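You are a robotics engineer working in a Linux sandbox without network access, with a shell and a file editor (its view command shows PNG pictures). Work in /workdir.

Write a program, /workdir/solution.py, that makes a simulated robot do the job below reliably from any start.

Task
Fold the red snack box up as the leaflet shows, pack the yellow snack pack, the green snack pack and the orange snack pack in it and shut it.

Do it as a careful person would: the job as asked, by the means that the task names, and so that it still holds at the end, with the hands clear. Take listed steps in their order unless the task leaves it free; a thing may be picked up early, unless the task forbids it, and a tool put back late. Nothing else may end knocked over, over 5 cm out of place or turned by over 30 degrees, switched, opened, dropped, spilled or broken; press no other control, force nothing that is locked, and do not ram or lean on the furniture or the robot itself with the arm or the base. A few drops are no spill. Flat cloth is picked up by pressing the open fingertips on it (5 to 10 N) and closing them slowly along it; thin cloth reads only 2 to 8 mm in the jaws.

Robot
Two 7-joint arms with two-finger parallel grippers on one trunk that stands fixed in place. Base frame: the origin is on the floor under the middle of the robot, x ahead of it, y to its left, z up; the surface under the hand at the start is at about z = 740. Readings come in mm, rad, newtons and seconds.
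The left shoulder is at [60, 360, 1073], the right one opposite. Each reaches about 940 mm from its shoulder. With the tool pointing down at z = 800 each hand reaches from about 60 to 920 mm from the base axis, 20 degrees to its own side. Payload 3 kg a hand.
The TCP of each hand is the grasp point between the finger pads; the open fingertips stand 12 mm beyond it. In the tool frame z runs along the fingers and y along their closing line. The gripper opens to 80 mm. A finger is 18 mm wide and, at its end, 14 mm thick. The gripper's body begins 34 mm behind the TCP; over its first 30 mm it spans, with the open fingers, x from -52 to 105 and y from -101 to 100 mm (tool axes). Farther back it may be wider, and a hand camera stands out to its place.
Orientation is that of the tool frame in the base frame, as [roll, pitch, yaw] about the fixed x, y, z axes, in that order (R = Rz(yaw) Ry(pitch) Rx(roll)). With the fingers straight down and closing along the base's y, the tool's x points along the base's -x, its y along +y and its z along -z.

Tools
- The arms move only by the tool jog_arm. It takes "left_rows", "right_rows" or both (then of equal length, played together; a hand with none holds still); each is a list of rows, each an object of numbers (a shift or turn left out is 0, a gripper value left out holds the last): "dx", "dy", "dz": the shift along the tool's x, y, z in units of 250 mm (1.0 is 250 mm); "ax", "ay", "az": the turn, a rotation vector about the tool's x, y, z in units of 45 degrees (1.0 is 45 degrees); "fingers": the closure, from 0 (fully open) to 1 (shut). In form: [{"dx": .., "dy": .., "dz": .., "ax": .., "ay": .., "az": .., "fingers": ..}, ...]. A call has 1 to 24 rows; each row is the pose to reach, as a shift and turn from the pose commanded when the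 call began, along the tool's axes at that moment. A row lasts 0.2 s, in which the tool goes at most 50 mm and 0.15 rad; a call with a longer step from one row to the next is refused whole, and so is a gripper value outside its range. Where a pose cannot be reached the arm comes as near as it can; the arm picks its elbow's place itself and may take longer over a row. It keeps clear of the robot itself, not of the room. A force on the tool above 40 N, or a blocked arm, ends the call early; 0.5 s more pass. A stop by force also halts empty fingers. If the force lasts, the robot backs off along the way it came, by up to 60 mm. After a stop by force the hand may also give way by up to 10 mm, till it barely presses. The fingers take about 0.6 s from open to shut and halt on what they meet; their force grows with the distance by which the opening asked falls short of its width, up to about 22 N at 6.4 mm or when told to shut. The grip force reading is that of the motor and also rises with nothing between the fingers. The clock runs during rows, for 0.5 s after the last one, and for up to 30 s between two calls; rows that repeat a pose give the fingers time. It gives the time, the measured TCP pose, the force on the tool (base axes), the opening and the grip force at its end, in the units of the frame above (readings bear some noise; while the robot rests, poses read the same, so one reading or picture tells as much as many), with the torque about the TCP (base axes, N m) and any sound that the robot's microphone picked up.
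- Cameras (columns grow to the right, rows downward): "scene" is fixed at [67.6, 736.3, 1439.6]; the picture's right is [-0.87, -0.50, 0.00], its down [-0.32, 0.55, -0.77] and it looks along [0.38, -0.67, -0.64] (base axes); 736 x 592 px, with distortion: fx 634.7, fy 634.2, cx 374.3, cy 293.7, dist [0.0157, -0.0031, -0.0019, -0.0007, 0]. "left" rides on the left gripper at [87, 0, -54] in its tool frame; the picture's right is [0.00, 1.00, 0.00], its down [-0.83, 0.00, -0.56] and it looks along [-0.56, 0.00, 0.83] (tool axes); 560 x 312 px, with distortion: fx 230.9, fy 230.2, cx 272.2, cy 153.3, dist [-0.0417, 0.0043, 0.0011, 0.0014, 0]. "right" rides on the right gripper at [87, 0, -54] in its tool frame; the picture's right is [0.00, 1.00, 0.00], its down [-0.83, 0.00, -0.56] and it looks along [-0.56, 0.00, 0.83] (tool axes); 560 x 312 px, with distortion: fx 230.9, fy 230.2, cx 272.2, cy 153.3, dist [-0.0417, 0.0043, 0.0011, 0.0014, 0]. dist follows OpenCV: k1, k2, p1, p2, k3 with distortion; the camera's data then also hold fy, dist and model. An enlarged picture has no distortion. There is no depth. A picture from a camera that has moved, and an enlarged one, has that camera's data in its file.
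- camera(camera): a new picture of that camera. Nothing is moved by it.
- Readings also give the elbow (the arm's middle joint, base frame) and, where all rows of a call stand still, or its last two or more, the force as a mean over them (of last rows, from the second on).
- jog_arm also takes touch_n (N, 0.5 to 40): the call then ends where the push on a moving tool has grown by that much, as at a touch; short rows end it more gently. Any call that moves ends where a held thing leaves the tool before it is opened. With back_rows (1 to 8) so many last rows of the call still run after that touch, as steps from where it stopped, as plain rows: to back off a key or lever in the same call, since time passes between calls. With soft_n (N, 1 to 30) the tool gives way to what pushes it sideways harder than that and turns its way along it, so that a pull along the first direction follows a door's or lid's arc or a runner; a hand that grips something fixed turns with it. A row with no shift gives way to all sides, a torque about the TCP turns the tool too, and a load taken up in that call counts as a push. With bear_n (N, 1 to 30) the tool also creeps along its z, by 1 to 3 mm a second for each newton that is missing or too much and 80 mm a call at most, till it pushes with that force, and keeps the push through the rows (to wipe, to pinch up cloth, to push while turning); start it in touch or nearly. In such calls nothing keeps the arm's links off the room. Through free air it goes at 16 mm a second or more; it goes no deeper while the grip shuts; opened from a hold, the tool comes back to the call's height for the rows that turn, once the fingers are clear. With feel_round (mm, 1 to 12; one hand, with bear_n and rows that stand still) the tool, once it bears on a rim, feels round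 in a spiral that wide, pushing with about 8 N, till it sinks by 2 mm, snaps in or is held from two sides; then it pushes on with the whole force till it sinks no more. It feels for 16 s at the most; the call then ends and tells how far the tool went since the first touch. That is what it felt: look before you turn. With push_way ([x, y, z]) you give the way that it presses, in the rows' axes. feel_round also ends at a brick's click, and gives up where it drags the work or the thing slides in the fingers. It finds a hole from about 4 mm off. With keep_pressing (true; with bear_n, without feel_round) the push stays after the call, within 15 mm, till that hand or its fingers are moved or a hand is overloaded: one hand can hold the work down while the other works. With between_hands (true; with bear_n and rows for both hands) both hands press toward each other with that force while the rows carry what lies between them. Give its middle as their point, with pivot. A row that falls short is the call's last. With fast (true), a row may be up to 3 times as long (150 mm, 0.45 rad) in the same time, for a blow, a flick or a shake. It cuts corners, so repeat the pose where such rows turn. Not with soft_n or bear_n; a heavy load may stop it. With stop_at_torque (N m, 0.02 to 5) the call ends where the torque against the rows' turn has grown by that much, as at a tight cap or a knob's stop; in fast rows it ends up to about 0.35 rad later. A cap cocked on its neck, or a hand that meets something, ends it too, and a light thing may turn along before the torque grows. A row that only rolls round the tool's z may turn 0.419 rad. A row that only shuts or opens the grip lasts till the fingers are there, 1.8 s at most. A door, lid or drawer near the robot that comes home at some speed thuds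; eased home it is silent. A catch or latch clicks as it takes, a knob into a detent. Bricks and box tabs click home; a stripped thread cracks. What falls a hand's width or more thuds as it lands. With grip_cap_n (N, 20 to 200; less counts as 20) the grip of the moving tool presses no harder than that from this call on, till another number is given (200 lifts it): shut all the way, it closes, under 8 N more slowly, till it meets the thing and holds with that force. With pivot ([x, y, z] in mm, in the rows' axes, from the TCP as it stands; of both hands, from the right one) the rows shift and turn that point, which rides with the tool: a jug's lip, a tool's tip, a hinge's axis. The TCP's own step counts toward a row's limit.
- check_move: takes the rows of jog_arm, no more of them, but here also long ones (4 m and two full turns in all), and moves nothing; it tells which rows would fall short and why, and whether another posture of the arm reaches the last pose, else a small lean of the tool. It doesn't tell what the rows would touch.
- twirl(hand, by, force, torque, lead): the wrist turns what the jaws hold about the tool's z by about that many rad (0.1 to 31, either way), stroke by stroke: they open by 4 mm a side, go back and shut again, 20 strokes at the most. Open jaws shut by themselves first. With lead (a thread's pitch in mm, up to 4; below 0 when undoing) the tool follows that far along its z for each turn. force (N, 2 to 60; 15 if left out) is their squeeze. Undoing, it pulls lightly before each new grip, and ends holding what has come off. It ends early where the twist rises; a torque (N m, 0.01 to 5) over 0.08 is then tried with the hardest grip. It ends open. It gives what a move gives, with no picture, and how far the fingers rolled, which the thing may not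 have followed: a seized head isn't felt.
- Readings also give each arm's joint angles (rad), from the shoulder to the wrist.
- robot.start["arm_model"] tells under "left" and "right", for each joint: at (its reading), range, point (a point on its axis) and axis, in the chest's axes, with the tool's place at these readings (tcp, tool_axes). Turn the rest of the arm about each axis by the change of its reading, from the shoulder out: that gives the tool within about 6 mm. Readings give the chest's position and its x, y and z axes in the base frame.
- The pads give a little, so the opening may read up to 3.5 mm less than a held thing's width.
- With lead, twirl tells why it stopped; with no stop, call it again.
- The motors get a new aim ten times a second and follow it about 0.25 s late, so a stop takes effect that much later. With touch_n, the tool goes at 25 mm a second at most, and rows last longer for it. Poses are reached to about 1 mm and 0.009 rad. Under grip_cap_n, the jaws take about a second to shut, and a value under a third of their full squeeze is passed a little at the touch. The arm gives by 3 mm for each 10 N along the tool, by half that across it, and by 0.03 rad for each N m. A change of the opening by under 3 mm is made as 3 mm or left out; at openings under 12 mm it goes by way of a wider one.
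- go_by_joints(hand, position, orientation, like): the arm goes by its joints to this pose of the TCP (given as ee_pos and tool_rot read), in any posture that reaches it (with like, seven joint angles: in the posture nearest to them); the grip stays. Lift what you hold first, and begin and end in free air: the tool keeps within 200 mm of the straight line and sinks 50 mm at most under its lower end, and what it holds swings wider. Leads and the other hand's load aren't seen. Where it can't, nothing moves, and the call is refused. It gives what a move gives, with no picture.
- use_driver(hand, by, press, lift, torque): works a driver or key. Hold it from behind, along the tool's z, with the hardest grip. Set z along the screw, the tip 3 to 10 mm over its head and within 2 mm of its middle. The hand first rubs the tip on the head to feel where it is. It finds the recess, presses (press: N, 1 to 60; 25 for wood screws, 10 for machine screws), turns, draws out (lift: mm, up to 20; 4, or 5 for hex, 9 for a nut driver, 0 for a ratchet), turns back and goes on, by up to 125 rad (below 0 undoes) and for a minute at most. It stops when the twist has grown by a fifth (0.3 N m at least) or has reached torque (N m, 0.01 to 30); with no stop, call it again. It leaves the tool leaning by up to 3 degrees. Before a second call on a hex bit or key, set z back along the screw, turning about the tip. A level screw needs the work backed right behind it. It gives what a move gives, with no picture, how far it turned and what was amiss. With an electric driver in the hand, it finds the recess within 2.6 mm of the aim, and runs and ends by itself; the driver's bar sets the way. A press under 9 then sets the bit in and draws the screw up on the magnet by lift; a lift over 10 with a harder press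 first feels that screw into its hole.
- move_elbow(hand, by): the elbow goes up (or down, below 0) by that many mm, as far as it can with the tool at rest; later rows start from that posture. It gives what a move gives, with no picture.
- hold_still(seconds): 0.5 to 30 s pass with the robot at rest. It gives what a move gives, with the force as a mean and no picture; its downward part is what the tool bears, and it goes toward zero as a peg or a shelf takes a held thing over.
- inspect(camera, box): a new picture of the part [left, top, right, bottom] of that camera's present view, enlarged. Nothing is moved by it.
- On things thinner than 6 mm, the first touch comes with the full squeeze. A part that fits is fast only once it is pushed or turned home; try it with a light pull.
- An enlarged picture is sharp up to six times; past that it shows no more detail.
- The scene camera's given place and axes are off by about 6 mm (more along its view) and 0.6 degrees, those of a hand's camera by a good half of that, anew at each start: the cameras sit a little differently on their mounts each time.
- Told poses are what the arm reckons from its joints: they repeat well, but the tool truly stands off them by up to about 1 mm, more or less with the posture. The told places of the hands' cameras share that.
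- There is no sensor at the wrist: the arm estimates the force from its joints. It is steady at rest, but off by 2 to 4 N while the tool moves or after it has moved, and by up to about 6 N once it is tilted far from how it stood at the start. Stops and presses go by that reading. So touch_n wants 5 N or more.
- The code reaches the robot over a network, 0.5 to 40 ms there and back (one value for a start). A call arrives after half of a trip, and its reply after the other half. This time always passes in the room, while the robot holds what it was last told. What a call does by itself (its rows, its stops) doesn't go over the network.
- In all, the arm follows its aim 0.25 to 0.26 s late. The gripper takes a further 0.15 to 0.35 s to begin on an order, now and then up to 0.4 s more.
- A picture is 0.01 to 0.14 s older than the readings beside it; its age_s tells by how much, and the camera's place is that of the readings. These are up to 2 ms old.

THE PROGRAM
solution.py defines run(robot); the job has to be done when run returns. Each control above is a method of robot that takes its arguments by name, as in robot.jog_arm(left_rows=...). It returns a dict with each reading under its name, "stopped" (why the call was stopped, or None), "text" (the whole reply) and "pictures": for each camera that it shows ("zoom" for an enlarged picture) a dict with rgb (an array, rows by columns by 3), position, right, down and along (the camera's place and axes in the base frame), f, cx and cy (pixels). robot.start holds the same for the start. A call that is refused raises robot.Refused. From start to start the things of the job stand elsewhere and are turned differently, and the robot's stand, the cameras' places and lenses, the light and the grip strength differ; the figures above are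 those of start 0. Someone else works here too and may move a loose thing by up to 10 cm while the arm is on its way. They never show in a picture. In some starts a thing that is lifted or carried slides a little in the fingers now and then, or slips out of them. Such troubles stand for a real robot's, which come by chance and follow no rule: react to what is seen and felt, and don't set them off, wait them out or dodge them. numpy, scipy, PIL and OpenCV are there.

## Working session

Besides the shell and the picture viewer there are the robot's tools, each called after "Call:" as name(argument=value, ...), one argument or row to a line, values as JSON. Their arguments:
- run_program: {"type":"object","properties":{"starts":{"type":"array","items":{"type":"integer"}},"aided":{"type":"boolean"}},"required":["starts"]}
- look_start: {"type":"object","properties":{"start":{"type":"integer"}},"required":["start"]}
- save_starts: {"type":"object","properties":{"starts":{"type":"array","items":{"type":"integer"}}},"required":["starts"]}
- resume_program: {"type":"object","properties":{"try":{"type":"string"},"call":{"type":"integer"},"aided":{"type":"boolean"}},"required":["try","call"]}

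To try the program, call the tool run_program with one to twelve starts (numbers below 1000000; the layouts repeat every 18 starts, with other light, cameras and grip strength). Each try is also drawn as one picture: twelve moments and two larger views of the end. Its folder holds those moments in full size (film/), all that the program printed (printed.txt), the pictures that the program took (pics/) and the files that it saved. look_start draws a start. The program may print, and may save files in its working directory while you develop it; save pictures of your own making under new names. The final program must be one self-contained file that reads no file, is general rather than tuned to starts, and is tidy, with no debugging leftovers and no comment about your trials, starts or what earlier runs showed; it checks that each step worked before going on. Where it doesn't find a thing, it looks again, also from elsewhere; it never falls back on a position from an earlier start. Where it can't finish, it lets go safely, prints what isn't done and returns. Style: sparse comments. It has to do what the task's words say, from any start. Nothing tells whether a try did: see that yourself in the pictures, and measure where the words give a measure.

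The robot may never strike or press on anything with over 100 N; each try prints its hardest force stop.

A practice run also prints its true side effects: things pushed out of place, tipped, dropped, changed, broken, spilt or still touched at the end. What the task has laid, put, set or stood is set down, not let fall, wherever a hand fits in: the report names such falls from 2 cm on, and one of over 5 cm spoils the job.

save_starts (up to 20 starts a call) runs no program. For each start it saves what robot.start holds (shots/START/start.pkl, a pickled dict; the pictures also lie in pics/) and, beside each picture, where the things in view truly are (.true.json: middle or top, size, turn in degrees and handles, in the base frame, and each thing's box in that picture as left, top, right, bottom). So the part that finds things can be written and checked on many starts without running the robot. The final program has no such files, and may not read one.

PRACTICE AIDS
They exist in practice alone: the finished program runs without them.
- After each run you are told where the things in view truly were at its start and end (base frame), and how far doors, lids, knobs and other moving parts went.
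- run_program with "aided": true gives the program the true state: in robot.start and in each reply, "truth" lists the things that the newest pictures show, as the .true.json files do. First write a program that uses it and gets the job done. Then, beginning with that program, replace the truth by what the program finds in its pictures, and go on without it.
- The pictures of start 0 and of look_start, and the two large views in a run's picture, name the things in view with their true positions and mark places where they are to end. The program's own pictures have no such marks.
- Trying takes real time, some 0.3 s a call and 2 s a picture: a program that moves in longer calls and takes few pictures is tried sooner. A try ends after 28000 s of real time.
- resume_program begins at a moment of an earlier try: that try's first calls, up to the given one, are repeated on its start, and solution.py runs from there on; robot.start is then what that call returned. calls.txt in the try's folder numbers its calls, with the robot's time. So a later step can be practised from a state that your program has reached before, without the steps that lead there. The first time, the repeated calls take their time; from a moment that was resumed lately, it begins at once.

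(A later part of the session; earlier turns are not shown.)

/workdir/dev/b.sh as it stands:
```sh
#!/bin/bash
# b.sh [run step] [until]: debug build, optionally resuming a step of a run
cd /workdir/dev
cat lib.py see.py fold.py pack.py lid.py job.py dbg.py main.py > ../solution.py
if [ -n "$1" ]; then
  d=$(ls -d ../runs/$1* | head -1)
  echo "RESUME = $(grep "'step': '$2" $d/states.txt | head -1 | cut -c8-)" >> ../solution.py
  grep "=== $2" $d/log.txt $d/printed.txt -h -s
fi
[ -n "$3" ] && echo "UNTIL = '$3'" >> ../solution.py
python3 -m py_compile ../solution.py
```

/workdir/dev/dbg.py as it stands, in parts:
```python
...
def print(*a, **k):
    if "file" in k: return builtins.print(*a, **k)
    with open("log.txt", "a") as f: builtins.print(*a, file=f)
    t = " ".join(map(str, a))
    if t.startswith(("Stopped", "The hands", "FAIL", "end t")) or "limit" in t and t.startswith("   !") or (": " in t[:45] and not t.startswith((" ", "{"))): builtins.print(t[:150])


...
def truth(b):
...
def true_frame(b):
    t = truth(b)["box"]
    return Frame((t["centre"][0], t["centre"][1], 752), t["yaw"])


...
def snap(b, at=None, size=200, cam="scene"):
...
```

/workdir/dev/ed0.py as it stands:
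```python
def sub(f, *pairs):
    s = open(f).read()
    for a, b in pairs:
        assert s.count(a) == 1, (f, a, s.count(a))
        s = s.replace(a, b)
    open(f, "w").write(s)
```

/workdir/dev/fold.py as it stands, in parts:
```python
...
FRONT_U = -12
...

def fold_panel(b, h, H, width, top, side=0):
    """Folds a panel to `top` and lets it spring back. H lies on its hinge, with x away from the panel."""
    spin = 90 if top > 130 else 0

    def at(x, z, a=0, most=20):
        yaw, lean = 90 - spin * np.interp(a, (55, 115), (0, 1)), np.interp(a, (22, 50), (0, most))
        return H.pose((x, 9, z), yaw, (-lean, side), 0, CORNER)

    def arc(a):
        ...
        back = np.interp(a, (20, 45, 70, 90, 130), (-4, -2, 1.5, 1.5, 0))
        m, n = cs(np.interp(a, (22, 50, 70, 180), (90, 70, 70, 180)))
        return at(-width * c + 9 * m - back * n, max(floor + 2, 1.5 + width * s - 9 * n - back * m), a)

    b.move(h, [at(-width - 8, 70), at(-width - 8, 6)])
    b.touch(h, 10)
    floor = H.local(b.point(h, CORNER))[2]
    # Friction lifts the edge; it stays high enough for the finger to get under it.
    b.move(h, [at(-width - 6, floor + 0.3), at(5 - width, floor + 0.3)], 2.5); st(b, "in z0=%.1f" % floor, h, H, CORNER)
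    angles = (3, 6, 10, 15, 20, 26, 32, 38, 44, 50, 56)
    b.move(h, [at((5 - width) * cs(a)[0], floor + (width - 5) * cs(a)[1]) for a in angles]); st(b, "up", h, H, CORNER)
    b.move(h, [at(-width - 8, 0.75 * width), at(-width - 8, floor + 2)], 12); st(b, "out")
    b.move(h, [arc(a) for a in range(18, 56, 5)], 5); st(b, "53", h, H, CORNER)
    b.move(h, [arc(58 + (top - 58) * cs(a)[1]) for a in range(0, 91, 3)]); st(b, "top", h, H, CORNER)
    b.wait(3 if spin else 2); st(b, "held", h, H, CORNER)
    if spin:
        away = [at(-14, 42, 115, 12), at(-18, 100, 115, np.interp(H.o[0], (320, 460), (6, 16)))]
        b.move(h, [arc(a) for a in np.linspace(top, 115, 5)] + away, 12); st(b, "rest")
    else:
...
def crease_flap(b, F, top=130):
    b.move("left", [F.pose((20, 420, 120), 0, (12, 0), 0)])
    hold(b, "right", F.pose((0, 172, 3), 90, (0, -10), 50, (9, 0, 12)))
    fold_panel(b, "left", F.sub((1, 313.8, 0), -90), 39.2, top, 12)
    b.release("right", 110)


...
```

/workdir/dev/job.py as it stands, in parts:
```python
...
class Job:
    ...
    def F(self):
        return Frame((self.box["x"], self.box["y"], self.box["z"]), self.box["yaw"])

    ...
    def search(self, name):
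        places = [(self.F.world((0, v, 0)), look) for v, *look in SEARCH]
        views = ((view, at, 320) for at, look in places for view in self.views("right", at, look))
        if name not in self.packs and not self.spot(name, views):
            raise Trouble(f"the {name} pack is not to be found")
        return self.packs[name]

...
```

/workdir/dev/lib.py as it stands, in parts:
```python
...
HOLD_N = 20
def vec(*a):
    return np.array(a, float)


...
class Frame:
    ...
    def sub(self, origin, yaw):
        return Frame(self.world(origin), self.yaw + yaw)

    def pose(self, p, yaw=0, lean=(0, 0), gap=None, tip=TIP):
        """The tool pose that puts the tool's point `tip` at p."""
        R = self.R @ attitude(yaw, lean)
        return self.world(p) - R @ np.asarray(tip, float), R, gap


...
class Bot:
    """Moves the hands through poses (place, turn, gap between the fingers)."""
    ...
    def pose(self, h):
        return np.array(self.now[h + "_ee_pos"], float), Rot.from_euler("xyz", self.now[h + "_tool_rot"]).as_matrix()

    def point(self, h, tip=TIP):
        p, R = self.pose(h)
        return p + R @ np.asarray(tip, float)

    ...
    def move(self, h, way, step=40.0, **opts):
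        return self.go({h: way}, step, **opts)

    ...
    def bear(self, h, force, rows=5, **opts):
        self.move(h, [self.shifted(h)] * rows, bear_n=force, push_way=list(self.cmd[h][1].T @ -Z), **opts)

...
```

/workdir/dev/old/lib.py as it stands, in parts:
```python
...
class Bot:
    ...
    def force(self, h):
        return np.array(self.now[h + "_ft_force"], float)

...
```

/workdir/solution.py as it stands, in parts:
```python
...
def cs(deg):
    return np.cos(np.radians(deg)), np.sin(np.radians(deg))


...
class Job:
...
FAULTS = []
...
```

Call:
resume_program(
  try="089_start126",
  call=163,
  aided=true,
)

```text
start 126: the program ran to its end; ended at 349 s after 5 calls; force stops 1, the hardest at 40 N; side effects: order is still touched; order front is still touched; order inner is still touched; order lid is still touched; picture: runs/093_start126/film.png
truly, at the start (base frame, mm): red snack box middle [435.0, 100.0, 753.0], turned -5.0 degrees; yellow snack pack middle [572.0, -180.0, 762.0], turned -95.0 degrees; red snack box inside top [435.0, 102.0, 755.0], turned -5.0 degrees; green snack pack middle [419.0, -254.0, 762.0], turned -88.0 degrees; orange snack pack middle [360.0, -230.0, 762.0], turned -89.0 degrees; order box leaflet middle [758.0, 45.0, 873.0], turned -79.0 degrees; red snack box right side middle [545.0, 90.0, 753.0], turned to 0.0 degrees (shut 90.0, open 0.0); red snack box right back ear middle [556.0, 205.0, 753.0], turned to 0.0 degrees (shut 90.0, open 0.0); red snack box right front ear middle [534.0, -27.0, 753.0], turned to -0.0 degrees (shut 90.0, open 0.0); order box board middle [445.0, 70.0, 746.0], turned -90.0 degrees; red snack box back wall middle [446.0, 216.0, 753.0], turned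 to -0.0 degrees (shut 90.0, open 0.0); red snack box right lid wing middle [557.0, 320.0, 753.0], turned to 0.0 degrees (shut 90.0, open 0.0); red snack box front wall middle [424.0, -15.0, 753.0], turned to -0.0 degrees (shut 90.0, open 0.0); red snack box wall top middle [421.0, -43.0, 753.0], turned to -0.0 degrees (shut 90.0, open 0.0); red snack box inner wall middle [418.0, -70.0, 753.0], turned to 0.0 degrees (shut 90.0, open 0.0); red snack box lid middle [456.0, 327.0, 753.0], turned to 0.0 degrees (shut 90.0, open 0.0)
truly, at the end (base frame, mm): red snack box middle [399.0, 111.0, 753.0], turned -3.0 degrees; yellow snack pack middle [572.0, -180.0, 762.0], turned -95.0 degrees; red snack box inside top [399.0, 113.0, 755.0], turned -3.0 degrees; red snack box wall top middle [394.0, 23.0, 803.0], turned to 84.7 degrees (shut 90.0, open 0.0); red snack box inner wall middle [396.0, 50.0, 801.0], turned to 11.8 degrees (shut 90.0, open 0.0); red snack box back wall middle [404.0, 227.0, 753.0], turned to -0.0 degrees (shut 90.0, open 0.0); red snack box front wall middle [394.0, 20.0, 778.0], turned to 89.7 degrees (shut 90.0, open 0.0); red snack box left front ear middle [338.0, 26.0, 777.0], turned to 89.6 degrees (shut 90.0, open 0.0); red snack box right back ear middle [462.0, 197.0, 778.0], turned to 88.7 degrees (shut 90.0, open 0.0); red snack box right front ear middle [451.0, 20.0, 778.0], turned to 89.7 degrees (shut 90.0, open 0.0); red snack box left back ear middle [345.0, 203.0, 777.0], turned to 88.8 degrees (shut 90.0, open 0.0); order box board middle [445.0, 70.0, 746.0], turned -90.0 degrees; red snack box lid middle [410.0, 338.0, 753.0], turned to 0.0 degrees (shut 90.0, open 0.0); red snack box left side middle [313.0, 115.0, 778.0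], turned to 91.5 degrees (shut 90.0, open 0.0); red snack box right side middle [485.0, 107.0, 778.0], turned to 90.4 degrees (shut 90.0, open 0.0); red snack box right lid wing middle [511.0, 337.0, 754.0], turned to 0.2 degrees (shut 90.0, open 0.0)
truly, parts that move: red snack box right side turns from 90 (shut) to 0 (open) degrees: 0 at the start, 0 to 90.4 on the way, 90.4 at the end; red snack box right back ear turns from 90 (shut) to 0 (open) degrees: 0 at the start, 0 to 88.7 on the way, 88.7 at the end; red snack box right front ear turns from 90 (shut) to 0 (open) degrees: -0 at the start, -0 to 89.7 on the way, 89.7 at the end; red snack box back wall turns from 90 (shut) to 0 (open) degrees: -0 at the start, -0 to 0.8 on the way, -0 at the end; red snack box right lid wing turns from 90 (shut) to 0 (open) degrees: 0 at the start, 0 to 0.2 on the way, 0.2 at the end; red snack box front wall turns from 90 (shut) to 0 (open) degrees: -0 at the start, -0 to 90 on the way, 89.7 at the end; red snack box wall top turns from 90 (shut) to 0 (open) degrees: -0 at the start, -0 to 84.7 on the way, 84.7 at the end; red snack box inner wall turns from 90 (shut) to 0 (open) degrees: 0 at the start, 0 to 13.6 on the way, 11.8 at the end
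t: 349.3 |  R [-0.2 -1.5  0.9] L [1.7 0.3 0.9]
[-12.  -46.7  56.5] 38.4 box [399.0, 111.0, 753.0] -3.0 FW=90 WT=85 IW=12
```

```bash
cd /workdir/dev; awk '/=== lock/{f=1} /=== (fold the back|pack)/{f=0} f' ../runs/083_start0/log.txt | cut -c1-150; ./b.sh 083_start0 'lock the front' 'lock the front wall'; cat >> ../solution.py <<'E'
FAULTS[:] = ['90', 'down30', 'down26', 'down20', 'down13', 'down9']
catch_front = roll_front
_rep = Job.repeat
Job.repeat = lambda s, w, a, d, t=3, whole=False: _rep(s, w, a, d, 8, whole)
E
```

```text
=== lock the front wall call 146 t=315
in z0=0.3 t=335 [ -11.3 -208.3    0.4] F[-1.1 -9.9  1.7] gap 0.0/16N box 399,97,753 y-3 t0 
52 t=338 [ -11.3 -158.7   62.6] F[ 0.8 -1.4  0.1] gap 0.0/17N box 399,98,753 y-3 t0 FW=17 WT=52 IW=14
out t=340 [ -11.3 -219.4    8.3] F[-0.6  2.2  0.2] gap 0.0/16N box 399,98,753 y-3 t0 FW=2 WT=22 IW=-1
under t=344 [ -11.1 -177.8   36.3] F[0.5 0.5 0.1] gap 0.0/17N box 399,98,753 y-3 t0 FW=12 WT=38 IW=6
55 t=345 [ -11.4 -152.7   62.3] F[ 0.6 -1.4 -0.6] gap 0.0/17N box 399,98,756 y-3 t2 FW=27 WT=48 IW=9 BW=2
90 t=348 [ -11.5 -129.9   61.5] F[0.1 0.1 1.2] gap 59.5/0N box 399,98,753 y-3 t0 FW=70 WT=41 IW=7 BW=-0
roll t=350 [ -11.5 -119.    58.3] F[0.8 0.1 4.2] gap 60.2/0N box 399,98,753 y-3 t0 FW=76 WT=46
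roll t=350 [ -11.4 -107.7   53.1] F[0.6 0.6 2.8] gap 60.2/1N box 399,98,753 y-3 t0 FW=82 WT=51 IW=10
roll t=352 [-11.1 -95.3  48.8] F[-0.4  2.4  5.3] gap 50.9/1N box 399,98,753 y-3 t0 FW=86 WT=61
roll t=353 [-11.1 -87.1  45.7] F[-0.4  1.4  3.4] gap 43.5/1N box 399,98,753 y-3 t0 FW=90 WT=71
roll t=354 [-11.5 -79.7  42.5] F[-1.5  0.6  2.4] gap 38.4/0N box 399,98,753 y-3 t0 WT=82
down30 t=355 [-11.3 -76.8  39.6] F[-1.5  0.7  2.5] gap 38.7/1N box 399,98,753 y-3 t0 WT=88
down26 t=357 [-11.2 -78.6  33. ] F[-0.9 -5.9  3.4] gap 32.3/9N box 399,98,753 y-3 t0 WT=98 IW=19
down20 t=358 [-10.8 -77.9  27.1] F[-0.6 -2.7  8.4] gap 33.3/3N box 399,98,753 y-3 t0 IW=31
down13 t=359 [-10.6 -78.2  17.9] F[-0.8 -2.   6.6] gap 31.7/4N box 399,98,753 y-3 t0 IW=45
down6 t=360 [-10.7 -78.1   7.7] F[-0.9 -2.4  3.4] gap 32.0/3N box 399,98,753 y-3 t0 IW=54
down9 t=361 [-10.9 -77.8   8.3] F[ 1.1 -0.3 -1.5] gap 31.7/3N box 399,98,754 y-3 t0 
hover t=362 [ 15.1 129.7   6.1] F[ 0.7  1.1 -0.7] gap 79.7/0N box 398,99,754 y-3 t0 
pinch t=366 [-11.1 -81.5   9.2] F[-2.5  0.3  1.4] gap 9.9/15N box 398,105,754 y-3 t0 WT=70 IW=109
eased 13 t=368 box 397,97,754 y-3 t0 WT=72
   HEARD heard: click, click
palm t=371 [-11.6 -89.5   6.5] F[-4.8 -4.1 18.3] gap 9.3/14N box 397,98,754 y-3 t0 WT=81 IW=99
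released t=377 box 397,98,753 y-3 t0 
SEE#18 l share 0.98 at 396.8 97.7 -3.0 err -0.2 -0.3 -0.0 FW=88(90) WT=92(82) IW=90(98)
seat t=400 [-43.9 -81.9  52.1] F[-3.6 -1.2 14.9] gap 0.0/17N box 397,98,753 y-3 t0 WT=87 IW=92
seat t=407 [ 46.4 -81.5  52.3] F[-4.7  1.8 14.2] gap 0.0/18N box 397,98,753 y-3 t0 
SEE#19 l share 0.98 at 397.0 98.2 -3.0 err 0.0 0.2 -0.0 FW=88(89) WT=92(88) IW=90(91)
=== lock the front wall call 146 t=315
```

Call:
resume_program(
  try="083_start0",
  call=146,
  aided=true,
)

```text
start 0: the program ran to its end; ended at 776 s after 248 calls; force stops 0; side effects: none; picture: runs/094_start0/film.png
truly, at the start (base frame, mm): red snack box middle [435.0, 100.0, 753.0], turned -5.0 degrees; yellow snack pack middle [572.0, -180.0, 762.0], turned -95.0 degrees; red snack box inside top [435.0, 102.0, 755.0], turned -5.0 degrees; green snack pack middle [419.0, -254.0, 762.0], turned -88.0 degrees; orange snack pack middle [360.0, -230.0, 762.0], turned -89.0 degrees; order box leaflet middle [758.0, 45.0, 873.0], turned -79.0 degrees; red snack box right back ear middle [556.0, 205.0, 753.0], turned to 0.0 degrees (shut 90.0, open 0.0); red snack box right side middle [545.0, 90.0, 753.0], turned to 0.0 degrees (shut 90.0, open 0.0); red snack box right lid wing middle [557.0, 320.0, 753.0], turned to 0.0 degrees (shut 90.0, open 0.0); red snack box inner wall middle [418.0, -70.0, 753.0], turned to 0.0 degrees (shut 90.0, open 0.0); red snack box back wall middle [446.0, 216.0, 753.0], turned to -0.0 degrees (shut 90.0, open 0.0); red snack box wall top middle [421.0, -43.0, 753.0], turned to -0.0 degrees (shut 90.0, open 0.0); order box board middle [445.0, 70.0, 746.0], turned -90.0 degrees; red snack box lid middle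 [456.0, 327.0, 753.0], turned to 0.0 degrees (shut 90.0, open 0.0); red snack box right front ear middle [534.0, -27.0, 753.0], turned to -0.0 degrees (shut 90.0, open 0.0); red snack box front wall middle [424.0, -15.0, 753.0], turned to -0.0 degrees (shut 90.0, open 0.0)
truly, at the end (base frame, mm): red snack box middle [400.0, 102.0, 754.0], turned -3.0 degrees; yellow snack pack middle [572.0, -180.0, 762.0], turned -95.0 degrees; red snack box inside top [400.0, 103.0, 755.0], turned -3.0 degrees; green snack pack middle [419.0, -254.0, 762.0], turned -88.0 degrees; orange snack pack middle [360.0, -230.0, 762.0], turned -89.0 degrees; red snack box lid flap middle [418.0, 435.0, 754.0], turned to 0.1 degrees (shut 90.0, open 0.0); red snack box lid middle [412.0, 328.0, 753.0], turned to 0.0 degrees (shut 90.0, open 0.0); red snack box right lid wing middle [513.0, 326.0, 754.0], turned to 0.2 degrees (shut 90.0, open 0.0); red snack box left lid wing middle [311.0, 337.0, 754.0], turned to 0.1 degrees (shut 90.0, open 0.0); red snack box back wall middle [406.0, 218.0, 754.0], turned to -0.0 degrees (shut 90.0, open 0.0); red snack box right back ear middle [463.0, 187.0, 778.0], turned to 88.5 degrees (shut 90.0, open 0.0); red snack box left back ear middle [346.0, 193.0, 778.0], turned to 89.0 degrees (shut 90.0, open 0.0); red snack box wall top middle [395.0, 13.0, 803.0], turned to 88.7 degrees (shut 90.0, open 0.0); red snack box right front ear middle [452.0, 10.0, 778.0], turned to 89.6 degrees (shut 90.0, open 0.0); red snack box front wall middle [394.0, 10.0, 778.0], turned to 89.4 degrees (shut 90.0, open 0.0); red snack box inner wall middle [395.0, 17.0, 779.0], turned to 90.5 degrees (shut 90.0, open 0.0)
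truly, parts that move: red snack box right back ear turns from 90 (shut) to 0 (open) degrees: 0 at the start, -59.7 to 153 on the way, 88.5 at the end; red snack box right side turns from 90 (shut) to 0 (open) degrees: 0 at the start, 0 to 155 on the way, 90.4 at the end; red snack box right lid wing turns from 90 (shut) to 0 (open) degrees: 0 at the start, 0 to 0.2 on the way, 0.2 at the end; red snack box inner wall turns from 90 (shut) to 0 (open) degrees: 0 at the start, -0.7 to 103.7 on the way, 90.5 at the end; red snack box back wall turns from 90 (shut) to 0 (open) degrees: -0 at the start, -0.6 to 1.1 on the way, -0 at the end; red snack box wall top turns from 90 (shut) to 0 (open) degrees: -0 at the start, -0.1 to 98.3 on the way, 88.7 at the end; red snack box lid turns from 90 (shut) to 0 (open) degrees: 0 at the start, 0 to 2.1 on the way, 0 at the end; red snack box right front ear turns from 90 (shut) to 0 (open) degrees: -0 at the start, -52.3 to 153.9 on the way, 89.6 at the end
lock the front wall: injected at 90
FAIL call 14 t=348 box 399,98,753 y-3 t0 
lock the front wall: injected at down30
FAIL call 43 t=406 box 399,98,753 y-3 t0 
lock the front wall: injected at down26
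FAIL call 73 t=466 box 399,98,753 y-3 t0 
lock the front wall: go_by_joints was refused: it found no way there; nothing moved
FAIL call 83 t=483 box 399,98,753 y-3 t0 FW=52 WT=55 IW=2
lock the front wall: injected at down20
FAIL call 107 t=528 box 399,98,754 y-3 t0 
lock the front wall: injected at down13
FAIL call 140 t=589 box 400,98,753 y-4 t0 
lock the front wall: injected at down9
FAIL call 175 t=653 box 400,98,754 y-4 t0 
end t=776 box 400,102,754 y-3 t0 fFE=90 nBE=89 fBE=88 FW=89 WT=89 IW=90 BW=-0 LID=0 nW=0 fW=0 FL=0
```

```bash
cd /workdir/runs && cat > /tmp/lg.sh <<'E'
#!/bin/bash
sed -E 's/ t=[0-9]+//; s/ y-?[0-9]+ t[0-9]+//; s/ +/ /g; s/\.[0-9]//g; s/\[ /[/g' /workdir/runs/$1*/log.txt | cut -c1-130
E
chmod +x /tmp/lg.sh; /tmp/lg.sh 094 | grep -vE "^(in z0|out|lock the)"
```

```text
=== lock the front wall call 0
52 [-11 -158 62] F[0 -1 0] gap 0/17N box 399,98,753 FW=16 WT=54 IW=13
under [-11 -179 39] F[-0 0 -0] gap 0/17N box 399,98,753 FW=10 WT=41 IW=7
55 [-11 -152. 61] F[2 -1 -0] gap 0/17N box 399,98,755 FW=24 WT=54 IW=10
90 [-11 -129 61] F[0 0 2] gap 59/0N box 399,98,753 FW=66 WT=48 IW=8
FAIL call 14 box 399,98,753 
SEE#0 l share 08 at 398 98 -3 err 0 0 -0 FW=37(36) WT=28(26) IW=-2(1)
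52 [-11 -158 62] F[1 0. 0. ] gap 0/17N box 399,98,753 FW=40 WT=27 IW=1
under [-12. -179 38] F[1 2 -0] gap 0/17N box 399,98,753 FW=24
55 [-11 -152 62. ] F[0 1 -0] gap 0/18N box 399,98,753 FW=43 WT=29
90 [-11 -130 61] F[-0 -0 -1] gap 60/0N box 399,98,754 FW=75 WT=35 IW=3
roll [-11 -118 58] F[1. 0. 0] gap 60/0N box 399,98,753 FW=82 WT=39
roll [-11 -107 53] F[-0 1 2] gap 60/1N box 399,98,753 FW=88 WT=44 IW=6
roll [-11 -96 49] F[-1 0 3] gap 50/0N box 399,98,753 nS=91 FW=90 WT=54 IW=9
roll [-11 -88. 45] F[-0 -1 4] gap 42/0N box 399,98,753 WT=73
roll [-11 -79 42] F[0 0 4] gap 38/0N box 399,98,753 WT=82
down30 [-11 -77 39] F[-1 -1 4] gap 38/1N box 399,98,753 WT=88
FAIL call 43 box 399,98,753 
SEE#1 l share 05 at 398 97 -3 err -0 -0 -0 FW=32(51) WT=-5(48) IW=88(1)
52 [-12 -157. 62] F[2 3 -1. ] gap 0/17N box 399,98,753 FW=51 WT=48
under [-12 -178 38] F[-0 2 -1] gap 0/18N box 399,98,753 FW=51
55 [-12 -151 62] F[1. 1 -0] gap 0/17N box 399,98,753 
90 [-12 -128 61. ] F[-0 2 0] gap 59/0N box 399,98,753 FW=68 WT=53
roll [-12 -117 57] F[-0 1 0] gap 59/0N box 399,98,753 FW=72 WT=59
roll [-12 -107 51] F[1 2 0] gap 59/0N box 399,98,753 FW=78 WT=66 IW=4
roll [-12 -95 47] F[0 1 1] gap 49/0N box 399,98,753 FW=82 WT=76 IW=6
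roll [-12 -86 44] F[-1 1 2] gap 43/0N box 399,98,753 FW=87 WT=81
roll [-12 -78 41] F[0 0 2] gap 38/0N box 399,98,753 FW=90 WT=86
down30 [-12 -76 39] F[-1 -3 2] gap 38/1N box 399,98,753 WT=91
down26 [-12 -75 34. ] F[-0 -3 3] gap 39/3N box 399,98,753 WT=98 IW=11
FAIL call 73 box 399,98,753 
SEE#2 l share 08 at 399 98 -3 err 0 0 -0 FW=46(52) WT=67(55) IW=91(2)
FAIL call 83 box 399,98,753 FW=52 WT=55 IW=2
SEE#3 l share 08 at 399 97 -3 err 0 -0 -0 FW=47(52) WT=66(55) IW=90(2)
52 [-11 -156 62] F[-0 1 -1] gap 0/17N box 399,98,753 FW=52 WT=55
under [-12 -178 38] F[-0 1 -1] gap 0/17N box 399,98,753 
55 [-11 -151 61] F[-0 2 -1] gap 0/17N box 399,98,753 
90 [-11 -128 61. ] F[0 -0 0] gap 60/0N box 399,98,753 FW=64 WT=59
roll [-12 -117 56] F[0 1 -0] gap 60/0N box 399,98,753 FW=70 WT=66
roll [-11 -106 51] F[0 0 -0] gap 60/0N box 399,98,753 FW=75 WT=71
roll [-12 -95 46] F[0 0 1] gap 50/0N box 399,98,753 FW=78 WT=82 IW=5
roll [-11 -86 44] F[-1 1 1] gap 43/0N box 399,98,753 FW=84 WT=85
roll [-12 -78 41] F[-0 2 1. ] gap 37/1N box 399,98,753 FW=90 WT=88
down30 [-12. -76 38] F[-2 -3 4] gap 38/2N box 399,98,753 WT=92
down26 [-11 -76 34] F[-1. -4. 6] gap 38/2N box 399,98,753 WT=98 IW=11
down20 [-11 -76 23] F[1 -0 -0] gap 35/5N box 399,98,754 IW=33
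FAIL call 107 box 399,98,754 
SEE#4 l share 08 at 399 97 -3 err 0 -0 -0 FW=52(52) WT=55(57) IW=16(15)
52 [-12 -156 62] F[0 2 -1] gap 0/16N box 399,98,753 FW=52 WT=57
under [-12 -178 38] F[-1 1. 0] gap 0/17N box 399,98,753 
55 [-12 -151 61] F[-1. 1 -0] gap 0/17N box 399,98,753 
90 [-12 -128 60] F[-1 0 -0] gap 59/0N box 400,98,753 FW=56
roll [-12 -118 57] F[-1 0 -1. ] gap 59/0N box 400,98,753 FW=61 WT=64
roll [-11 -106 51] F[-0 -0 0. ] gap 59/0N box 400,98,753 FW=68 WT=69
roll [-12 -95 47] F[-0 -0 -0] gap 49/0N box 400,98,753 FW=71 WT=77 IW=19
roll [-11 -86 44] F[-0 0 1] gap 42/0N box 400,98,753 FW=75 WT=81
roll [-11 -79. 41] F[0 -1 2] gap 38/1N box 400,98,753 FW=89 WT=76
down30 [-11 -77 39] F[2 -3 2] gap 38/2N box 400,98,753 FW=90 WT=80
down26 [-12. -76 33] F[-1. -2 5] gap 39/2N box 400,98,753 WT=90 IW=21
down20 [-12 -77. 25] F[-1 -3 6] gap 34/2N box 400,98,753 WT=98 IW=32
down13 [-11 -77. 17] F[-0 -6 3. ] gap 32/6N box 400,98,753 IW=46
FAIL call 140 box 400,98,753 
SEE#5 l share 08 at 399 98 -3 err -0 0 0 FW=54(52) WT=49(58) IW=32(25)
52 [-11 -158 62] F[-0 1. -1] gap 0/17N box 400,98,753 FW=52 WT=58
under [-11 -179. 39] F[1 2 -0] gap 0/17N box 400,98,753 
55 [-11 -151 61] F[-1 0 -1] gap 0/17N box 400,98,753 
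90 [-11 -129 60] F[-1. 1 -1] gap 59/0N box 400,98,753 
roll [-11 -119. 57] F[-0 0 0] gap 59/0N box 400,98,753 FW=55 WT=61
roll [-11 -107 52. ] F[-0 1 0] gap 59/0N box 400,98,753 FW=60 WT=66 IW=27
roll [-11 -96 47] F[-1 2 0] gap 49/1N box 400,98,753 FW=64 WT=74 IW=30
roll [-12 -87 44] F[1 1 0] gap 43/1N box 400,98,753 FW=71
roll [-11 -80. 41] F[-0 -0 -0] gap 36/3N box 400,98,754 FW=88 WT=71
down30 [-11 -77 39. ] F[0 -2 2] gap 37/2N box 400,98,753 FW=90 WT=73
down26 [-12. -76 33] F[-0 -1 3] gap 38/2N box 400,98,753 WT=81 IW=32
down20 [-11 -78 25] F[-0 -3 4] gap 33/3N box 400,98,753 WT=95 IW=37
down13 [-10 -78 16] F[-0 -1 4] gap 31/3N box 400,98,753 WT=98 IW=48
 HANDS 6 mm apart, row 2,
down6 [-11 -78 7] F[0 -1 2] gap 31/3N box 400,98,753 IW=54
 HANDS 5 mm apart, row 0,
down9 [-11 -78 8] F[2 0 -2] gap 31/4N box 400,98,754 
FAIL call 175 box 400,98,754 
 HANDS 5 mm apart, row 0,
 HANDS 5 mm apart, row 2,
 HANDS 6 mm apart, row 0,
SEE#6 l share 08 at 400 98 -3 err 0 0 0 FW=55(52) WT=44(58) IW=39(28)
52 [-12 -157 62] F[0 1. 0] gap 0/17N box 400,98,753 FW=52 WT=58
under [-12. -179 38] F[-0 1 -0] gap 0/18N box 400,98,753 
55 [-11 -151 62] F[0 1 -0] gap 0/18N box 400,98,753 
90 [-12. -129 60] F[-0 2 0] gap 59/0N box 400,98,753 
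roll [-12 -118 58] F[-0 1 0] gap 59/0N box 401,98,753 FW=54
roll [-12 -107. 51] F[-0 1 1] gap 59/0N box 401,98,753 FW=60 WT=65
roll [-11 -96. 47] F[0. 1 0] gap 49/0N box 401,98,753 FW=64 WT=71 IW=32
roll [-12 -86 44] F[-0 0 1. ] gap 42/0N box 401,98,753 FW=72
roll [-11 -79 41] F[-0 -0 0] gap 38/1N box 401,98,753 FW=89 WT=67
down30 [-11 -77 39] F[-0 -3 2] gap 38/2N box 401,98,753 FW=90 WT=69
down26 [-11 -76 34] F[-1 -2 2. ] gap 39/2N box 401,98,753 WT=78 IW=34
down20 [-12. -77 23] F[-0 -2. -0] gap 35/3N box 401,98,753 WT=90 IW=43
down13 [-11 -77 17] F[-1 -8 6] gap 33/6N box 401,98,753 WT=96 IW=45
down6 [-10 -77 9] F[0 -6 8] gap 33/6N box 401,98,753 IW=52
down9 [-11 -77 9] F[1 -6 1] gap 33/7N box 400,98,753 
 HANDS 4 mm apart, row 0,
hover [14 130 6] F[3 2 -0] gap 79/0N box 399,103,754 IW=54
pinch [-11 -78 11] F[-0 0 -0] gap 12/16N box 400,108,754 WT=71 IW=104
 HEARD heard: click, click
pinch [-12. -86 10] F[-1 1 -1] gap 9/22N box 399,102,754 WT=80 IW=100
released box 399,102,754 
SEE#7 l share 09 at 399 101 -3 err 0 -0 -0 FW=88(90) WT=89(81) IW=90(98)
seat [-47 -80 52. ] F[-3 1. 15. ] gap 0/17N box 399,102,754 WT=88 IW=91
seat [46 -81. 52] F[-4 0 14] gap 0/18N box 400,102,753 
SEE#8 l share 08 at 399 101 -3 err -0 -0 -0 FW=88(89) WT=90(89) IW=90(90)
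end box 400,102,754 fFE=90 nBE=89 fBE=88 FW=89 WT=89 IW=90 BW=-0 LID=0 nW=0 fW=0 FL=0
```

```bash
cd /workdir/dev && head -3 ../runs/088_start123/calls.txt; grep -n camera ../runs/085_start123/calls.txt | sed -n 14,22p; cat ../runs/088_start123/printed.txt; cat > pr3.py <<'E'

def run(robot):
    b = Bot(robot); h = "right"
    b.bear("left", HOLD_N, keep_pressing=True); b.holder = "left"
    at = b.point("left") - (0, 150, 0)
    OLD = [(-193, 11, -10), (-183, 21, -20), (-171, 34, -25), (-164, 43, -27)]
    NEW = [(-193, 11, -10), (-183, 21, -20), (-174, 35.5, -25), (-166.5, 45, -27)]
    LOW = [(-195, 6.5, -7), (-183, 20, -20), (-172, 34.5, -25), (-164, 43, -27)]
    def ang():
        snap(b, at, 250); snap(b, cam="left"); T = truth(b); return "%.0f/%.0f/%.0f" % tuple(T[n]["now"] for n in ("front wall", "wall top", "inner wall"))
    for name, dv, slow in PLAN:
        W = eval(name); a0 = ang(); F = true_frame(b).sub((0, dv, 0), 0)
        outer = lambda v, z, lean=0: F.pose((FRONT_U, v, z), 0, (0, lean), 0, (0, 14, 12))
        out = []
        try:
            if slow:
                b.move(h, [outer(*W[0])], 4)
                for p, q in zip(W, W[1:]):
                    for k in (1 / 3, 2 / 3, 1):
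                        b.move(h, [outer(*(vec(*p) + (vec(*q) - p) * k))], 2); out.append("%.0f" % np.linalg.norm(b.force(h)))
            else:
                b.move(h, [outer(*w) for w in W], 4); out.append("%.0f" % np.linalg.norm(b.force(h)))
        except Trouble as e:
            builtins.print("trouble", e)
        y0 = F.o[1] - dv; a1 = ang()
        b.move(h, [outer(-205, 45, -20), outer(-205, 8)], 8)
        a2 = ang()
        builtins.print("%s: dv %d F %s slip %.1f  %s -> %s" % (name, dv, " ".join(out), true_frame(b).o[1] - y0, a0, a1))
PLAN = [("LOW", 0, 1), ("LOW", 2, 1), ("LOW", 0, 0), ("NEW", 0, 0), ("OLD", 0, 0), ("LOW", 0, 0), ("OLD", 0, 1)]
E
cat lib.py see.py fold.py pack.py lid.py job.py dbg.py pr3.py > ../solution.py
```

```text
1 2.7 s go_by_joints
2 4.2 s go_by_joints
3 4.3 s camera
81:81 170.4 s camera
120:120 266.8 s camera
142:142 316.2 s camera
180:180 388.5 s camera
194:194 416.6 s camera
197:197 423.0 s camera
207:207 444.0 s camera
225:225 480.7 s camera
240:240 512.4 s camera
new: dv 0 F 2 1 2 4 4 3 3 4 5 slip 0.0 FW 19 WT 1 
new: dv 2 F 2 3 5 5 5 2 6 6 3 slip 0.0 FW 19 WT 1 
new: dv 2 F 5 slip 0.0 FW 19 WT 1 
new: dv 2 F 4 slip 0.0 FW 18 WT 1 
new: dv 2 F 4 slip 0.0 FW 19 WT 1 
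old: dv 0 F 2 2 2 6 10 10 9 9 9 slip 0.0 FW 19 WT 1 
old: dv 2 F 3 1 4 9 10 12 10 8 6 slip 0.0 FW 19 WT 1 
old: dv 2 F 5 slip 0.0 FW 19 WT 1 
old: dv 2 F 7 slip 0.0 FW 19 WT 1 
old: dv 2 F 6 slip 0.0 FW 19 WT 1 
```

Call:
resume_program(
  try="089_start127",
  call=163,
  aided=true,
)

```text
start 127: the program ran to its end; ended at 424 s after 87 calls; force stops 1, the hardest at 78 N; side effects: order is still touched; order lid is still touched; picture: runs/095_start127/film.png
truly, at the start (base frame, mm): red snack box middle [436.0, 122.0, 753.0], turned 0.0 degrees; yellow snack pack middle [596.0, -211.0, 762.0], turned 39.0 degrees; red snack box inside top [436.0, 123.0, 755.0], turned 0.0 degrees; green snack pack middle [434.0, -172.0, 762.0], turned -92.0 degrees; orange snack pack middle [322.0, -156.0, 762.0], turned -100.0 degrees; red snack box right back ear middle [548.0, 237.0, 753.0], turned to 0.0 degrees (shut 90.0, open 0.0); red snack box right side middle [547.0, 121.0, 753.0], turned to 0.0 degrees (shut 90.0, open 0.0); red snack box back wall middle [437.0, 238.0, 753.0], turned to -0.0 degrees (shut 90.0, open 0.0); order box board middle [436.0, 128.0, 746.0], turned -90.0 degrees; red snack box inner wall middle [435.0, -50.0, 753.0], turned to 0.0 degrees (shut 90.0, open 0.0); red snack box right lid wing middle [539.0, 351.0, 753.0], turned to 0.0 degrees (shut 90.0, open 0.0); red snack box lid middle [438.0, 349.0, 753.0], turned to 0.0 degrees (shut 90.0, open 0.0); red snack box wall top middle [435.0, -22.0, 753.0], turned to -0.0 degrees (shut 90.0, open 0.0); red snack box right front ear middle [546.0, 3.0, 753.0], turned to -0.0 degrees (shut 90.0, open 0.0); red snack box left back ear middle [326.0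, 238.0, 753.0], turned to 0.0 degrees (shut 90.0, open 0.0); red snack box front wall middle [435.0, 5.0, 753.0], turned to -0.0 degrees (shut 90.0, open 0.0)
truly, at the end (base frame, mm): red snack box middle [394.0, 153.0, 753.0], turned -1.0 degrees; yellow snack pack middle [596.0, -211.0, 762.0], turned 39.0 degrees; green snack pack middle [434.0, -172.0, 762.0], turned -92.0 degrees; orange snack pack middle [322.0, -156.0, 762.0], turned -100.0 degrees; red snack box back wall middle [396.0, 269.0, 753.0], turned to -0.0 degrees (shut 90.0, open 0.0); red snack box inner wall middle [390.0, -18.0, 764.0], turned to 0.7 degrees (shut 90.0, open 0.0); red snack box right back ear middle [454.0, 241.0, 778.0], turned to 88.3 degrees (shut 90.0, open 0.0); red snack box wall top middle [391.0, 9.0, 756.0], turned to 13.2 degrees (shut 90.0, open 0.0); red snack box left back ear middle [337.0, 243.0, 777.0], turned to 88.4 degrees (shut 90.0, open 0.0); red snack box front wall middle [391.0, 37.0, 754.0], turned to 2.0 degrees (shut 90.0, open 0.0); red snack box lid middle [398.0, 380.0, 753.0], turned to 0.0 degrees (shut 90.0, open 0.0); red snack box right lid wing middle [499.0, 381.0, 754.0], turned to 0.2 degrees (shut 90.0, open 0.0); red snack box left front ear middle [336.0, 65.0, 777.0], turned to 89.4 degrees (shut 90.0, open 0.0); red snack box right side middle [480.0, 151.0, 778.0], turned to 90.4 degrees (shut 90.0, open 0.0); red snack box right front ear middle [449.0, 63.0, 778.0], turned to 89.1 degrees (shut 90.0, open 0.0); order box board middle [437.0, 128.0, 746.0], turned -90.0 degrees
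truly, parts that move: red snack box right back ear turns from 90 (shut) to 0 (open) degrees: 0 at the start, -60 to 152.5 on the way, 88.3 at the end; red snack box right side turns from 90 (shut) to 0 (open) degrees: 0 at the start, 0 to 155.1 on the way, 90.4 at the end; red snack box back wall turns from 90 (shut) to 0 (open) degrees: -0 at the start, -0.7 to 0.1 on the way, -0 at the end; red snack box inner wall turns from 90 (shut) to 0 (open) degrees: 0 at the start, -1.4 to 10.8 on the way, 0.7 at the end; red snack box right lid wing turns from 90 (shut) to 0 (open) degrees: 0 at the start, 0 to 0.2 on the way, 0.2 at the end; red snack box lid turns from 90 (shut) to 0 (open) degrees: 0 at the start, 0 to 1.4 on the way, 0 at the end; red snack box wall top turns from 90 (shut) to 0 (open) degrees: -0 at the start, -0.1 to 31.4 on the way, 13.2 at the end; red snack box right front ear turns from 90 (shut) to 0 (open) degrees: -0 at the start, -52.9 to 154.2 on the way, 89.1 at the end
   ! t=361.3 stopped in row 2 (left hand): the force on the tool passed its limit at 78 N  L[ 0.3  0.  -0.1] R[-0.9 -0.1 -0.5]
LOW: dv 0 F 4 8 13 15 1 0 2 2 1 slip 7.0  1/10/-1 -> 3/12/1
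LOW: dv 2 F 3 5 7 8 7 6 4 4 4 slip 1.0  3/12/1 -> 14/30/11
LOW: dv 0 F 5 slip 0.0  2/12/1 -> 13/31/11
NEW: dv 0 F 4 slip 0.0  2/12/1 -> 12/31/10
OLD: dv 0 F 5 slip 0.0  2/13/1 -> 13/31/11
LOW: dv 0 F 4 slip 0.0  2/13/1 -> 13/31/11
OLD: dv 0 F 4 7 8 10 6 5 4 4 4 slip 0.0  2/13/1 -> 14/31/10
```

```bash
cd /workdir/dev; cd ../runs; for d in 083_* 076_*; do echo "$d: $(grep -E '^(in z0|up t)' $d/log.txt | python3 -c "
import sys,re,numpy as np
o=[]
for l in sys.stdin:
    f=np.array(re.search(r'F\[(.*?)\]',l).group(1).split(),float); p=np.array(re.search(r' \[(.*?)\] F',l).group(1).split(),float)
    if l.startswith('in'): o.append('| %.0f'%np.hypot(*f[:2]))
    else: o.append('(%.0f %s)'%(np.linalg.norm(f),' '.join(re.findall(r'(?:[nf]S|[nf]W|FL)=(-?\d+)',l))))
print(*o)")"; done; grep -h -B1 -A7 "^in z0" 083_start0/log.txt | tail -12 | cut -c1-140
```

```text
083_start0: | 5 (9 46) | 11 (8 52) | 10 | 10 (11 44) | 15 (14 49) | 19 (16 52)
083_start15: | 8 (9 48) | 7 (8 52) | 10 | 12 (14 46) | 11 (12 50) | 18 (17 52)
083_start2: | 7 (7 47) | 9 (8 51) | 11 | 8 (11 44) | 12 (11 51) | 17 (14 53)
083_start3: | 5 (8 46) | 8 (9 51) | 9 | 5 (10 38) | 14 (12 49) | 21 (20 54)
083_start5: | 6 (9 46) | 9 (7 53) | 11 | 9 (11 39) | 13 (11 51) | 11 (14 51)
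083_start7: | 6 (10 48) | 8 (10 52) | 9 | 4 (9 39) | 12 (11 50) | 19 (16 53)
076_start1: | 6 (7 48) | 7 (6 51) | 10
076_start115: | 9 (10 48) | 7 (8 51) | 10
076_start117: | 4 (7 46) | 8 (9 51) | 9
076_start2: | 7 (8 47) | 9 (10 52) | 10
076_start3: | 3 (8 45) | 12 (8 51) | 10
076_start5: | 6 (9 45) | 9 (7 53) | 11
top t=789 [28.8  8.8 12. ] F[ 1.1  3.5 12.3] gap 0.0/13N box 375,-77,753 y1 t0 fW=164
held t=792 [28.9  8.9 11.9] F[ 1.4  3.2 11.8] gap 0.0/14N box 375,-77,753 y1 t0 
--
   ! t=824.5 stopped in row 8 (left hand): the force on the tool passed its limit at 40 N  L[1.6 0.9 0.8] R[ 0.4  2.5 -0.3]
in z0=0.1 t=828 [-39.3   9.5   0.2] F[ 4.8 18.7 -1.5] gap 0.0/0N box 377,-78,753 y1 t0 
up t=831 [-22.5   9.4  31.5] F[ 0.3 13.5  8.3] gap 0.0/0N box 377,-79,753 y1 t0 FL=52
out t=832 box 377,-78,753 y1 t0 FL=22
53 t=835 [-19.5   9.1  23.9] F[ 1.9  1.6 -3.5] gap 0.0/0N box 377,-78,753 y1 t0 FL=57
top t=842 [18.4  9.5 25. ] F[4.2 4.4 0.7] gap 0.0/0N box 377,-78,753 y0 t0 FL=130
held t=845 [18.5  9.5 25. ] F[4.2 4.1 0.7] gap 0.0/0N box 377,-78,753 y1 t0 
rest t=848 box 377,-77,753 y1 t0 FL=74
SEE#42 l share 1.00 at 377.3 -77.9 0.6 err 0.3 -0.9 -0.4 FL=74(74)
```

```bash
cd /workdir/dev && python3 - <<'E'
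from ed0 import sub
sub('fold.py',
 ("def fold_panel(b, h, H, width, top, side=0):", "def fold_panel(b, h, H, width, top, side=0, push=5):"),
 ("at(5 - width, floor + 0.3)", "at(push - width, floor + 0.3)"),
 ("at((5 - width) * cs(a)[0], floor + (width - 5) * cs(a)[1])", "at((push - width) * cs(a)[0], floor + (width - push) * cs(a)[1])"),
 ("39.2, top, 12)", "39.2, top, side=12, push=3.5)"))
E
./b.sh 083_start0 'lock the front' 'lock the front wall'; cat >> ../solution.py <<'E'
FAULTS[:] = ['pinch', 'pinch']
catch_front = roll_front
E
```

```text
=== lock the front wall call 146 t=315
```

Call:
resume_program(
  try="083_start0",
  call=146,
  aided=true,
)

```text
start 0: the program ran to its end; ended at 490 s after 98 calls; force stops 1, the hardest at 40 N; side effects: none; picture: runs/096_start0/film.png
truly, at the start (base frame, mm): red snack box middle [435.0, 100.0, 753.0], turned -5.0 degrees; yellow snack pack middle [572.0, -180.0, 762.0], turned -95.0 degrees; red snack box inside top [435.0, 102.0, 755.0], turned -5.0 degrees; green snack pack middle [419.0, -254.0, 762.0], turned -88.0 degrees; orange snack pack middle [360.0, -230.0, 762.0], turned -89.0 degrees; order box leaflet middle [758.0, 45.0, 873.0], turned -79.0 degrees; red snack box right back ear middle [556.0, 205.0, 753.0], turned to 0.0 degrees (shut 90.0, open 0.0); red snack box right side middle [545.0, 90.0, 753.0], turned to 0.0 degrees (shut 90.0, open 0.0); red snack box right lid wing middle [557.0, 320.0, 753.0], turned to 0.0 degrees (shut 90.0, open 0.0); red snack box inner wall middle [418.0, -70.0, 753.0], turned to 0.0 degrees (shut 90.0, open 0.0); red snack box back wall middle [446.0, 216.0, 753.0], turned to -0.0 degrees (shut 90.0, open 0.0); red snack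 box wall top middle [421.0, -43.0, 753.0], turned to -0.0 degrees (shut 90.0, open 0.0); order box board middle [445.0, 70.0, 746.0], turned -90.0 degrees; red snack box lid middle [456.0, 327.0, 753.0], turned to 0.0 degrees (shut 90.0, open 0.0); red snack box right front ear middle [534.0, -27.0, 753.0], turned to -0.0 degrees (shut 90.0, open 0.0); red snack box front wall middle [424.0, -15.0, 753.0], turned to -0.0 degrees (shut 90.0, open 0.0)
truly, at the end (base frame, mm): red snack box middle [399.0, 114.0, 754.0], turned -3.0 degrees; yellow snack pack middle [572.0, -180.0, 762.0], turned -95.0 degrees; red snack box inside top [399.0, 115.0, 755.0], turned -3.0 degrees; green snack pack middle [419.0, -254.0, 762.0], turned -88.0 degrees; orange snack pack middle [360.0, -230.0, 762.0], turned -89.0 degrees; red snack box lid flap middle [416.0, 447.0, 754.0], turned to 0.1 degrees (shut 90.0, open 0.0); red snack box lid middle [411.0, 341.0, 753.0], turned to 0.0 degrees (shut 90.0, open 0.0); red snack box right lid wing middle [512.0, 339.0, 754.0], turned to 0.2 degrees (shut 90.0, open 0.0); red snack box left lid wing middle [310.0, 349.0, 754.0], turned to 0.1 degrees (shut 90.0, open 0.0); red snack box back wall middle [405.0, 230.0, 754.0], turned to -0.0 degrees (shut 90.0, open 0.0); red snack box right back ear middle [462.0, 200.0, 778.0], turned to 88.4 degrees (shut 90.0, open 0.0); red snack box left back ear middle [345.0, 205.0, 778.0], turned to 88.9 degrees (shut 90.0, open 0.0); red snack box wall top middle [394.0, 25.0, 803.0], turned to 88.2 degrees (shut 90.0, open 0.0); red snack box right front ear middle [451.0, 22.0, 778.0], turned to 89.6 degrees (shut 90.0, open 0.0); red snack box front wall middle [394.0, 22.0, 778.0],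 turned to 89.4 degrees (shut 90.0, open 0.0)
truly, parts that move: red snack box right back ear turns from 90 (shut) to 0 (open) degrees: 0 at the start, 0 to 88.8 on the way, 88.4 at the end; red snack box right side turns from 90 (shut) to 0 (open) degrees: 0 at the start, 0 to 90.6 on the way, 90.5 at the end; red snack box right lid wing turns from 90 (shut) to 0 (open) degrees: 0 at the start, 0 to 0.2 on the way, 0.2 at the end; red snack box inner wall turns from 90 (shut) to 0 (open) degrees: 0 at the start, -0.6 to 108.8 on the way, 91 at the end; red snack box back wall turns from 90 (shut) to 0 (open) degrees: -0 at the start, -0.1 to 1 on the way, -0 at the end; red snack box wall top turns from 90 (shut) to 0 (open) degrees: -0 at the start, -0.1 to 98 on the way, 88.2 at the end; red snack box lid turns from 90 (shut) to 0 (open) degrees: 0 at the start, 0 to 0.1 on the way, 0 at the end; red snack box right front ear turns from 90 (shut) to 0 (open) degrees: -0 at the start, -0 to 90.1 on the way, 89.6 at the end
lock the front wall: injected at pinch
FAIL call 29 t=368 box 398,104,754 y-3 t0 
   ! t=369.2 stopped in row 3 (left hand): the force on the tool passed its limit at 40 N  L[2.7 0.7 0.4] R[-0.2  1.7 -2.7]
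lock the front wall: injected at pinch
FAIL call 67 t=438 box 399,114,754 y-3 t0 
end t=490 box 399,114,754 y-3 t0 fFE=90 nBE=89 fBE=88 FW=89 WT=88 BW=-0 LID=0 nW=0 fW=0 FL=0
```

```bash
/tmp/lg.sh 096 | grep -vE "^(in z0|out|lock the|52|under|55)" | tail -62
```

```text
=== lock the front wall call 0
90 [-11 -130 61] F[1. -0 1] gap 59/0N box 398,98,753 FW=67 WT=46
roll [-11 -118 59] F[0 0 2. ] gap 60/0N box 398,98,753 FW=74 WT=49
roll [-10 -107 53] F[-1. -0 3] gap 60/1N box 398,98,753 FW=79 WT=56
roll [-10 -95 49. ] F[0 0 4] gap 50/1N box 398,98,753 nS=91 FW=83 WT=66
roll [-10 -86 45] F[0 1 4] gap 43/1N box 398,98,753 FW=87 WT=75
roll [-11 -79 42] F[-0 -0 3] gap 38/0N box 398,98,753 FW=90 WT=82
down30 [-11. -76 40. ] F[-0 -3. 3. ] gap 38/1N box 398,98,753 WT=88
down26 [-11 -75 34] F[-0 -1 5] gap 38/2N box 398,98,753 WT=98
down20 [-10 -76 26] F[1 -4 3] gap 34/3N box 398,98,753 IW=32
down13 [-11 -77 17] F[-1 -0 3] gap 32/3N box 398,98,753 IW=46
down6 [-11 -77 7] F[0 -1 3] gap 31/2N box 398,98,753 IW=54
down9 [-11 -77 8] F[1 -0 -1] gap 31/3N box 398,98,754 
hover [15. 130. 6] F[1 -0 0] gap 79/0N box 398,98,754 
pinch [-12 -81 9] F[0 1 -0] gap 11/13N box 398,104,754 WT=70 IW=106
FAIL call 29 box 398,104,754 
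 ! stopped in row 3 (left hand): the force on the tool passed its limit at 40 N L[2 0 0] R[-0 1 -2]
SEE#0 l share 09 at 398 105 -3 err 0 0 -0 FW=88(90) WT=91(79) IW=90(100)
90 [-11 -128 61] F[0 2. 0] gap 59/0N box 399,105,753 
roll [-11 -117 57] F[0. 0. -0] gap 59/0N box 399,105,753 
roll [-11 -107 52] F[-0 1 -0] gap 59/0N box 399,105,753 
roll [-11 -95 47] F[-1 1 -0] gap 49/0N box 399,105,753 
roll [-11 -87 44] F[-0 1 -1] gap 42/0N box 399,105,753 
 HEARD heard: click, click
roll [-11 -79. 41] F[0. 1 -0] gap 37/0N box 399,105,753 
down30 [-11 -77 39] F[0 -4 0] gap 38/2N box 399,105,754 
down26 [-11 -76 33] F[0 -3 1. ] gap 38/2N box 399,105,753 
down20 [-11. -77 24] F[-2. -2 2] gap 35/1N box 399,105,753 
down13 [-10 -78 16] F[-1 -3 0] gap 32/2N box 399,105,753 
 HANDS 6 mm apart, row 2,
down6 [-10 -78 7] F[-0 -4 2] gap 32/2N box 399,105,753 
 HANDS 6 mm apart, row 0,
down9 [-11 -78 8] F[0 -2 -0] gap 32/1N box 399,105,754 
hover [15 129 5] F[2 -0 1] gap 79/0N box 399,107,753 
pinch [-10 -81 10] F[-0 0 -1] gap 9/22N box 399,114,754 WT=82
FAIL call 67 box 399,114,754 
SEE#1 l share 08 at 399 113 -3 err 0 0 0 FW=88(90) WT=90(82) IW=90(97)
SEE#2 l share 08 at 399 113 -3 err 0 0 0 FW=88(90) WT=90(82) IW=90(97)
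seat [-45 -82 51] F[-4 -0 14] gap 0/17N box 399,114,753 WT=87 IW=92
seat [46. -81 52] F[-4. -1 16] gap 0/17N box 399,114,753 
SEE#3 l share 08 at 399 114 -3 err 0 0 0 FW=88(89) WT=89(88) IW=90(91)
end box 399,114,754 fFE=90 nBE=89 fBE=88 FW=89 WT=88 BW=-0 LID=0 nW=0 fW=0 FL=0
```

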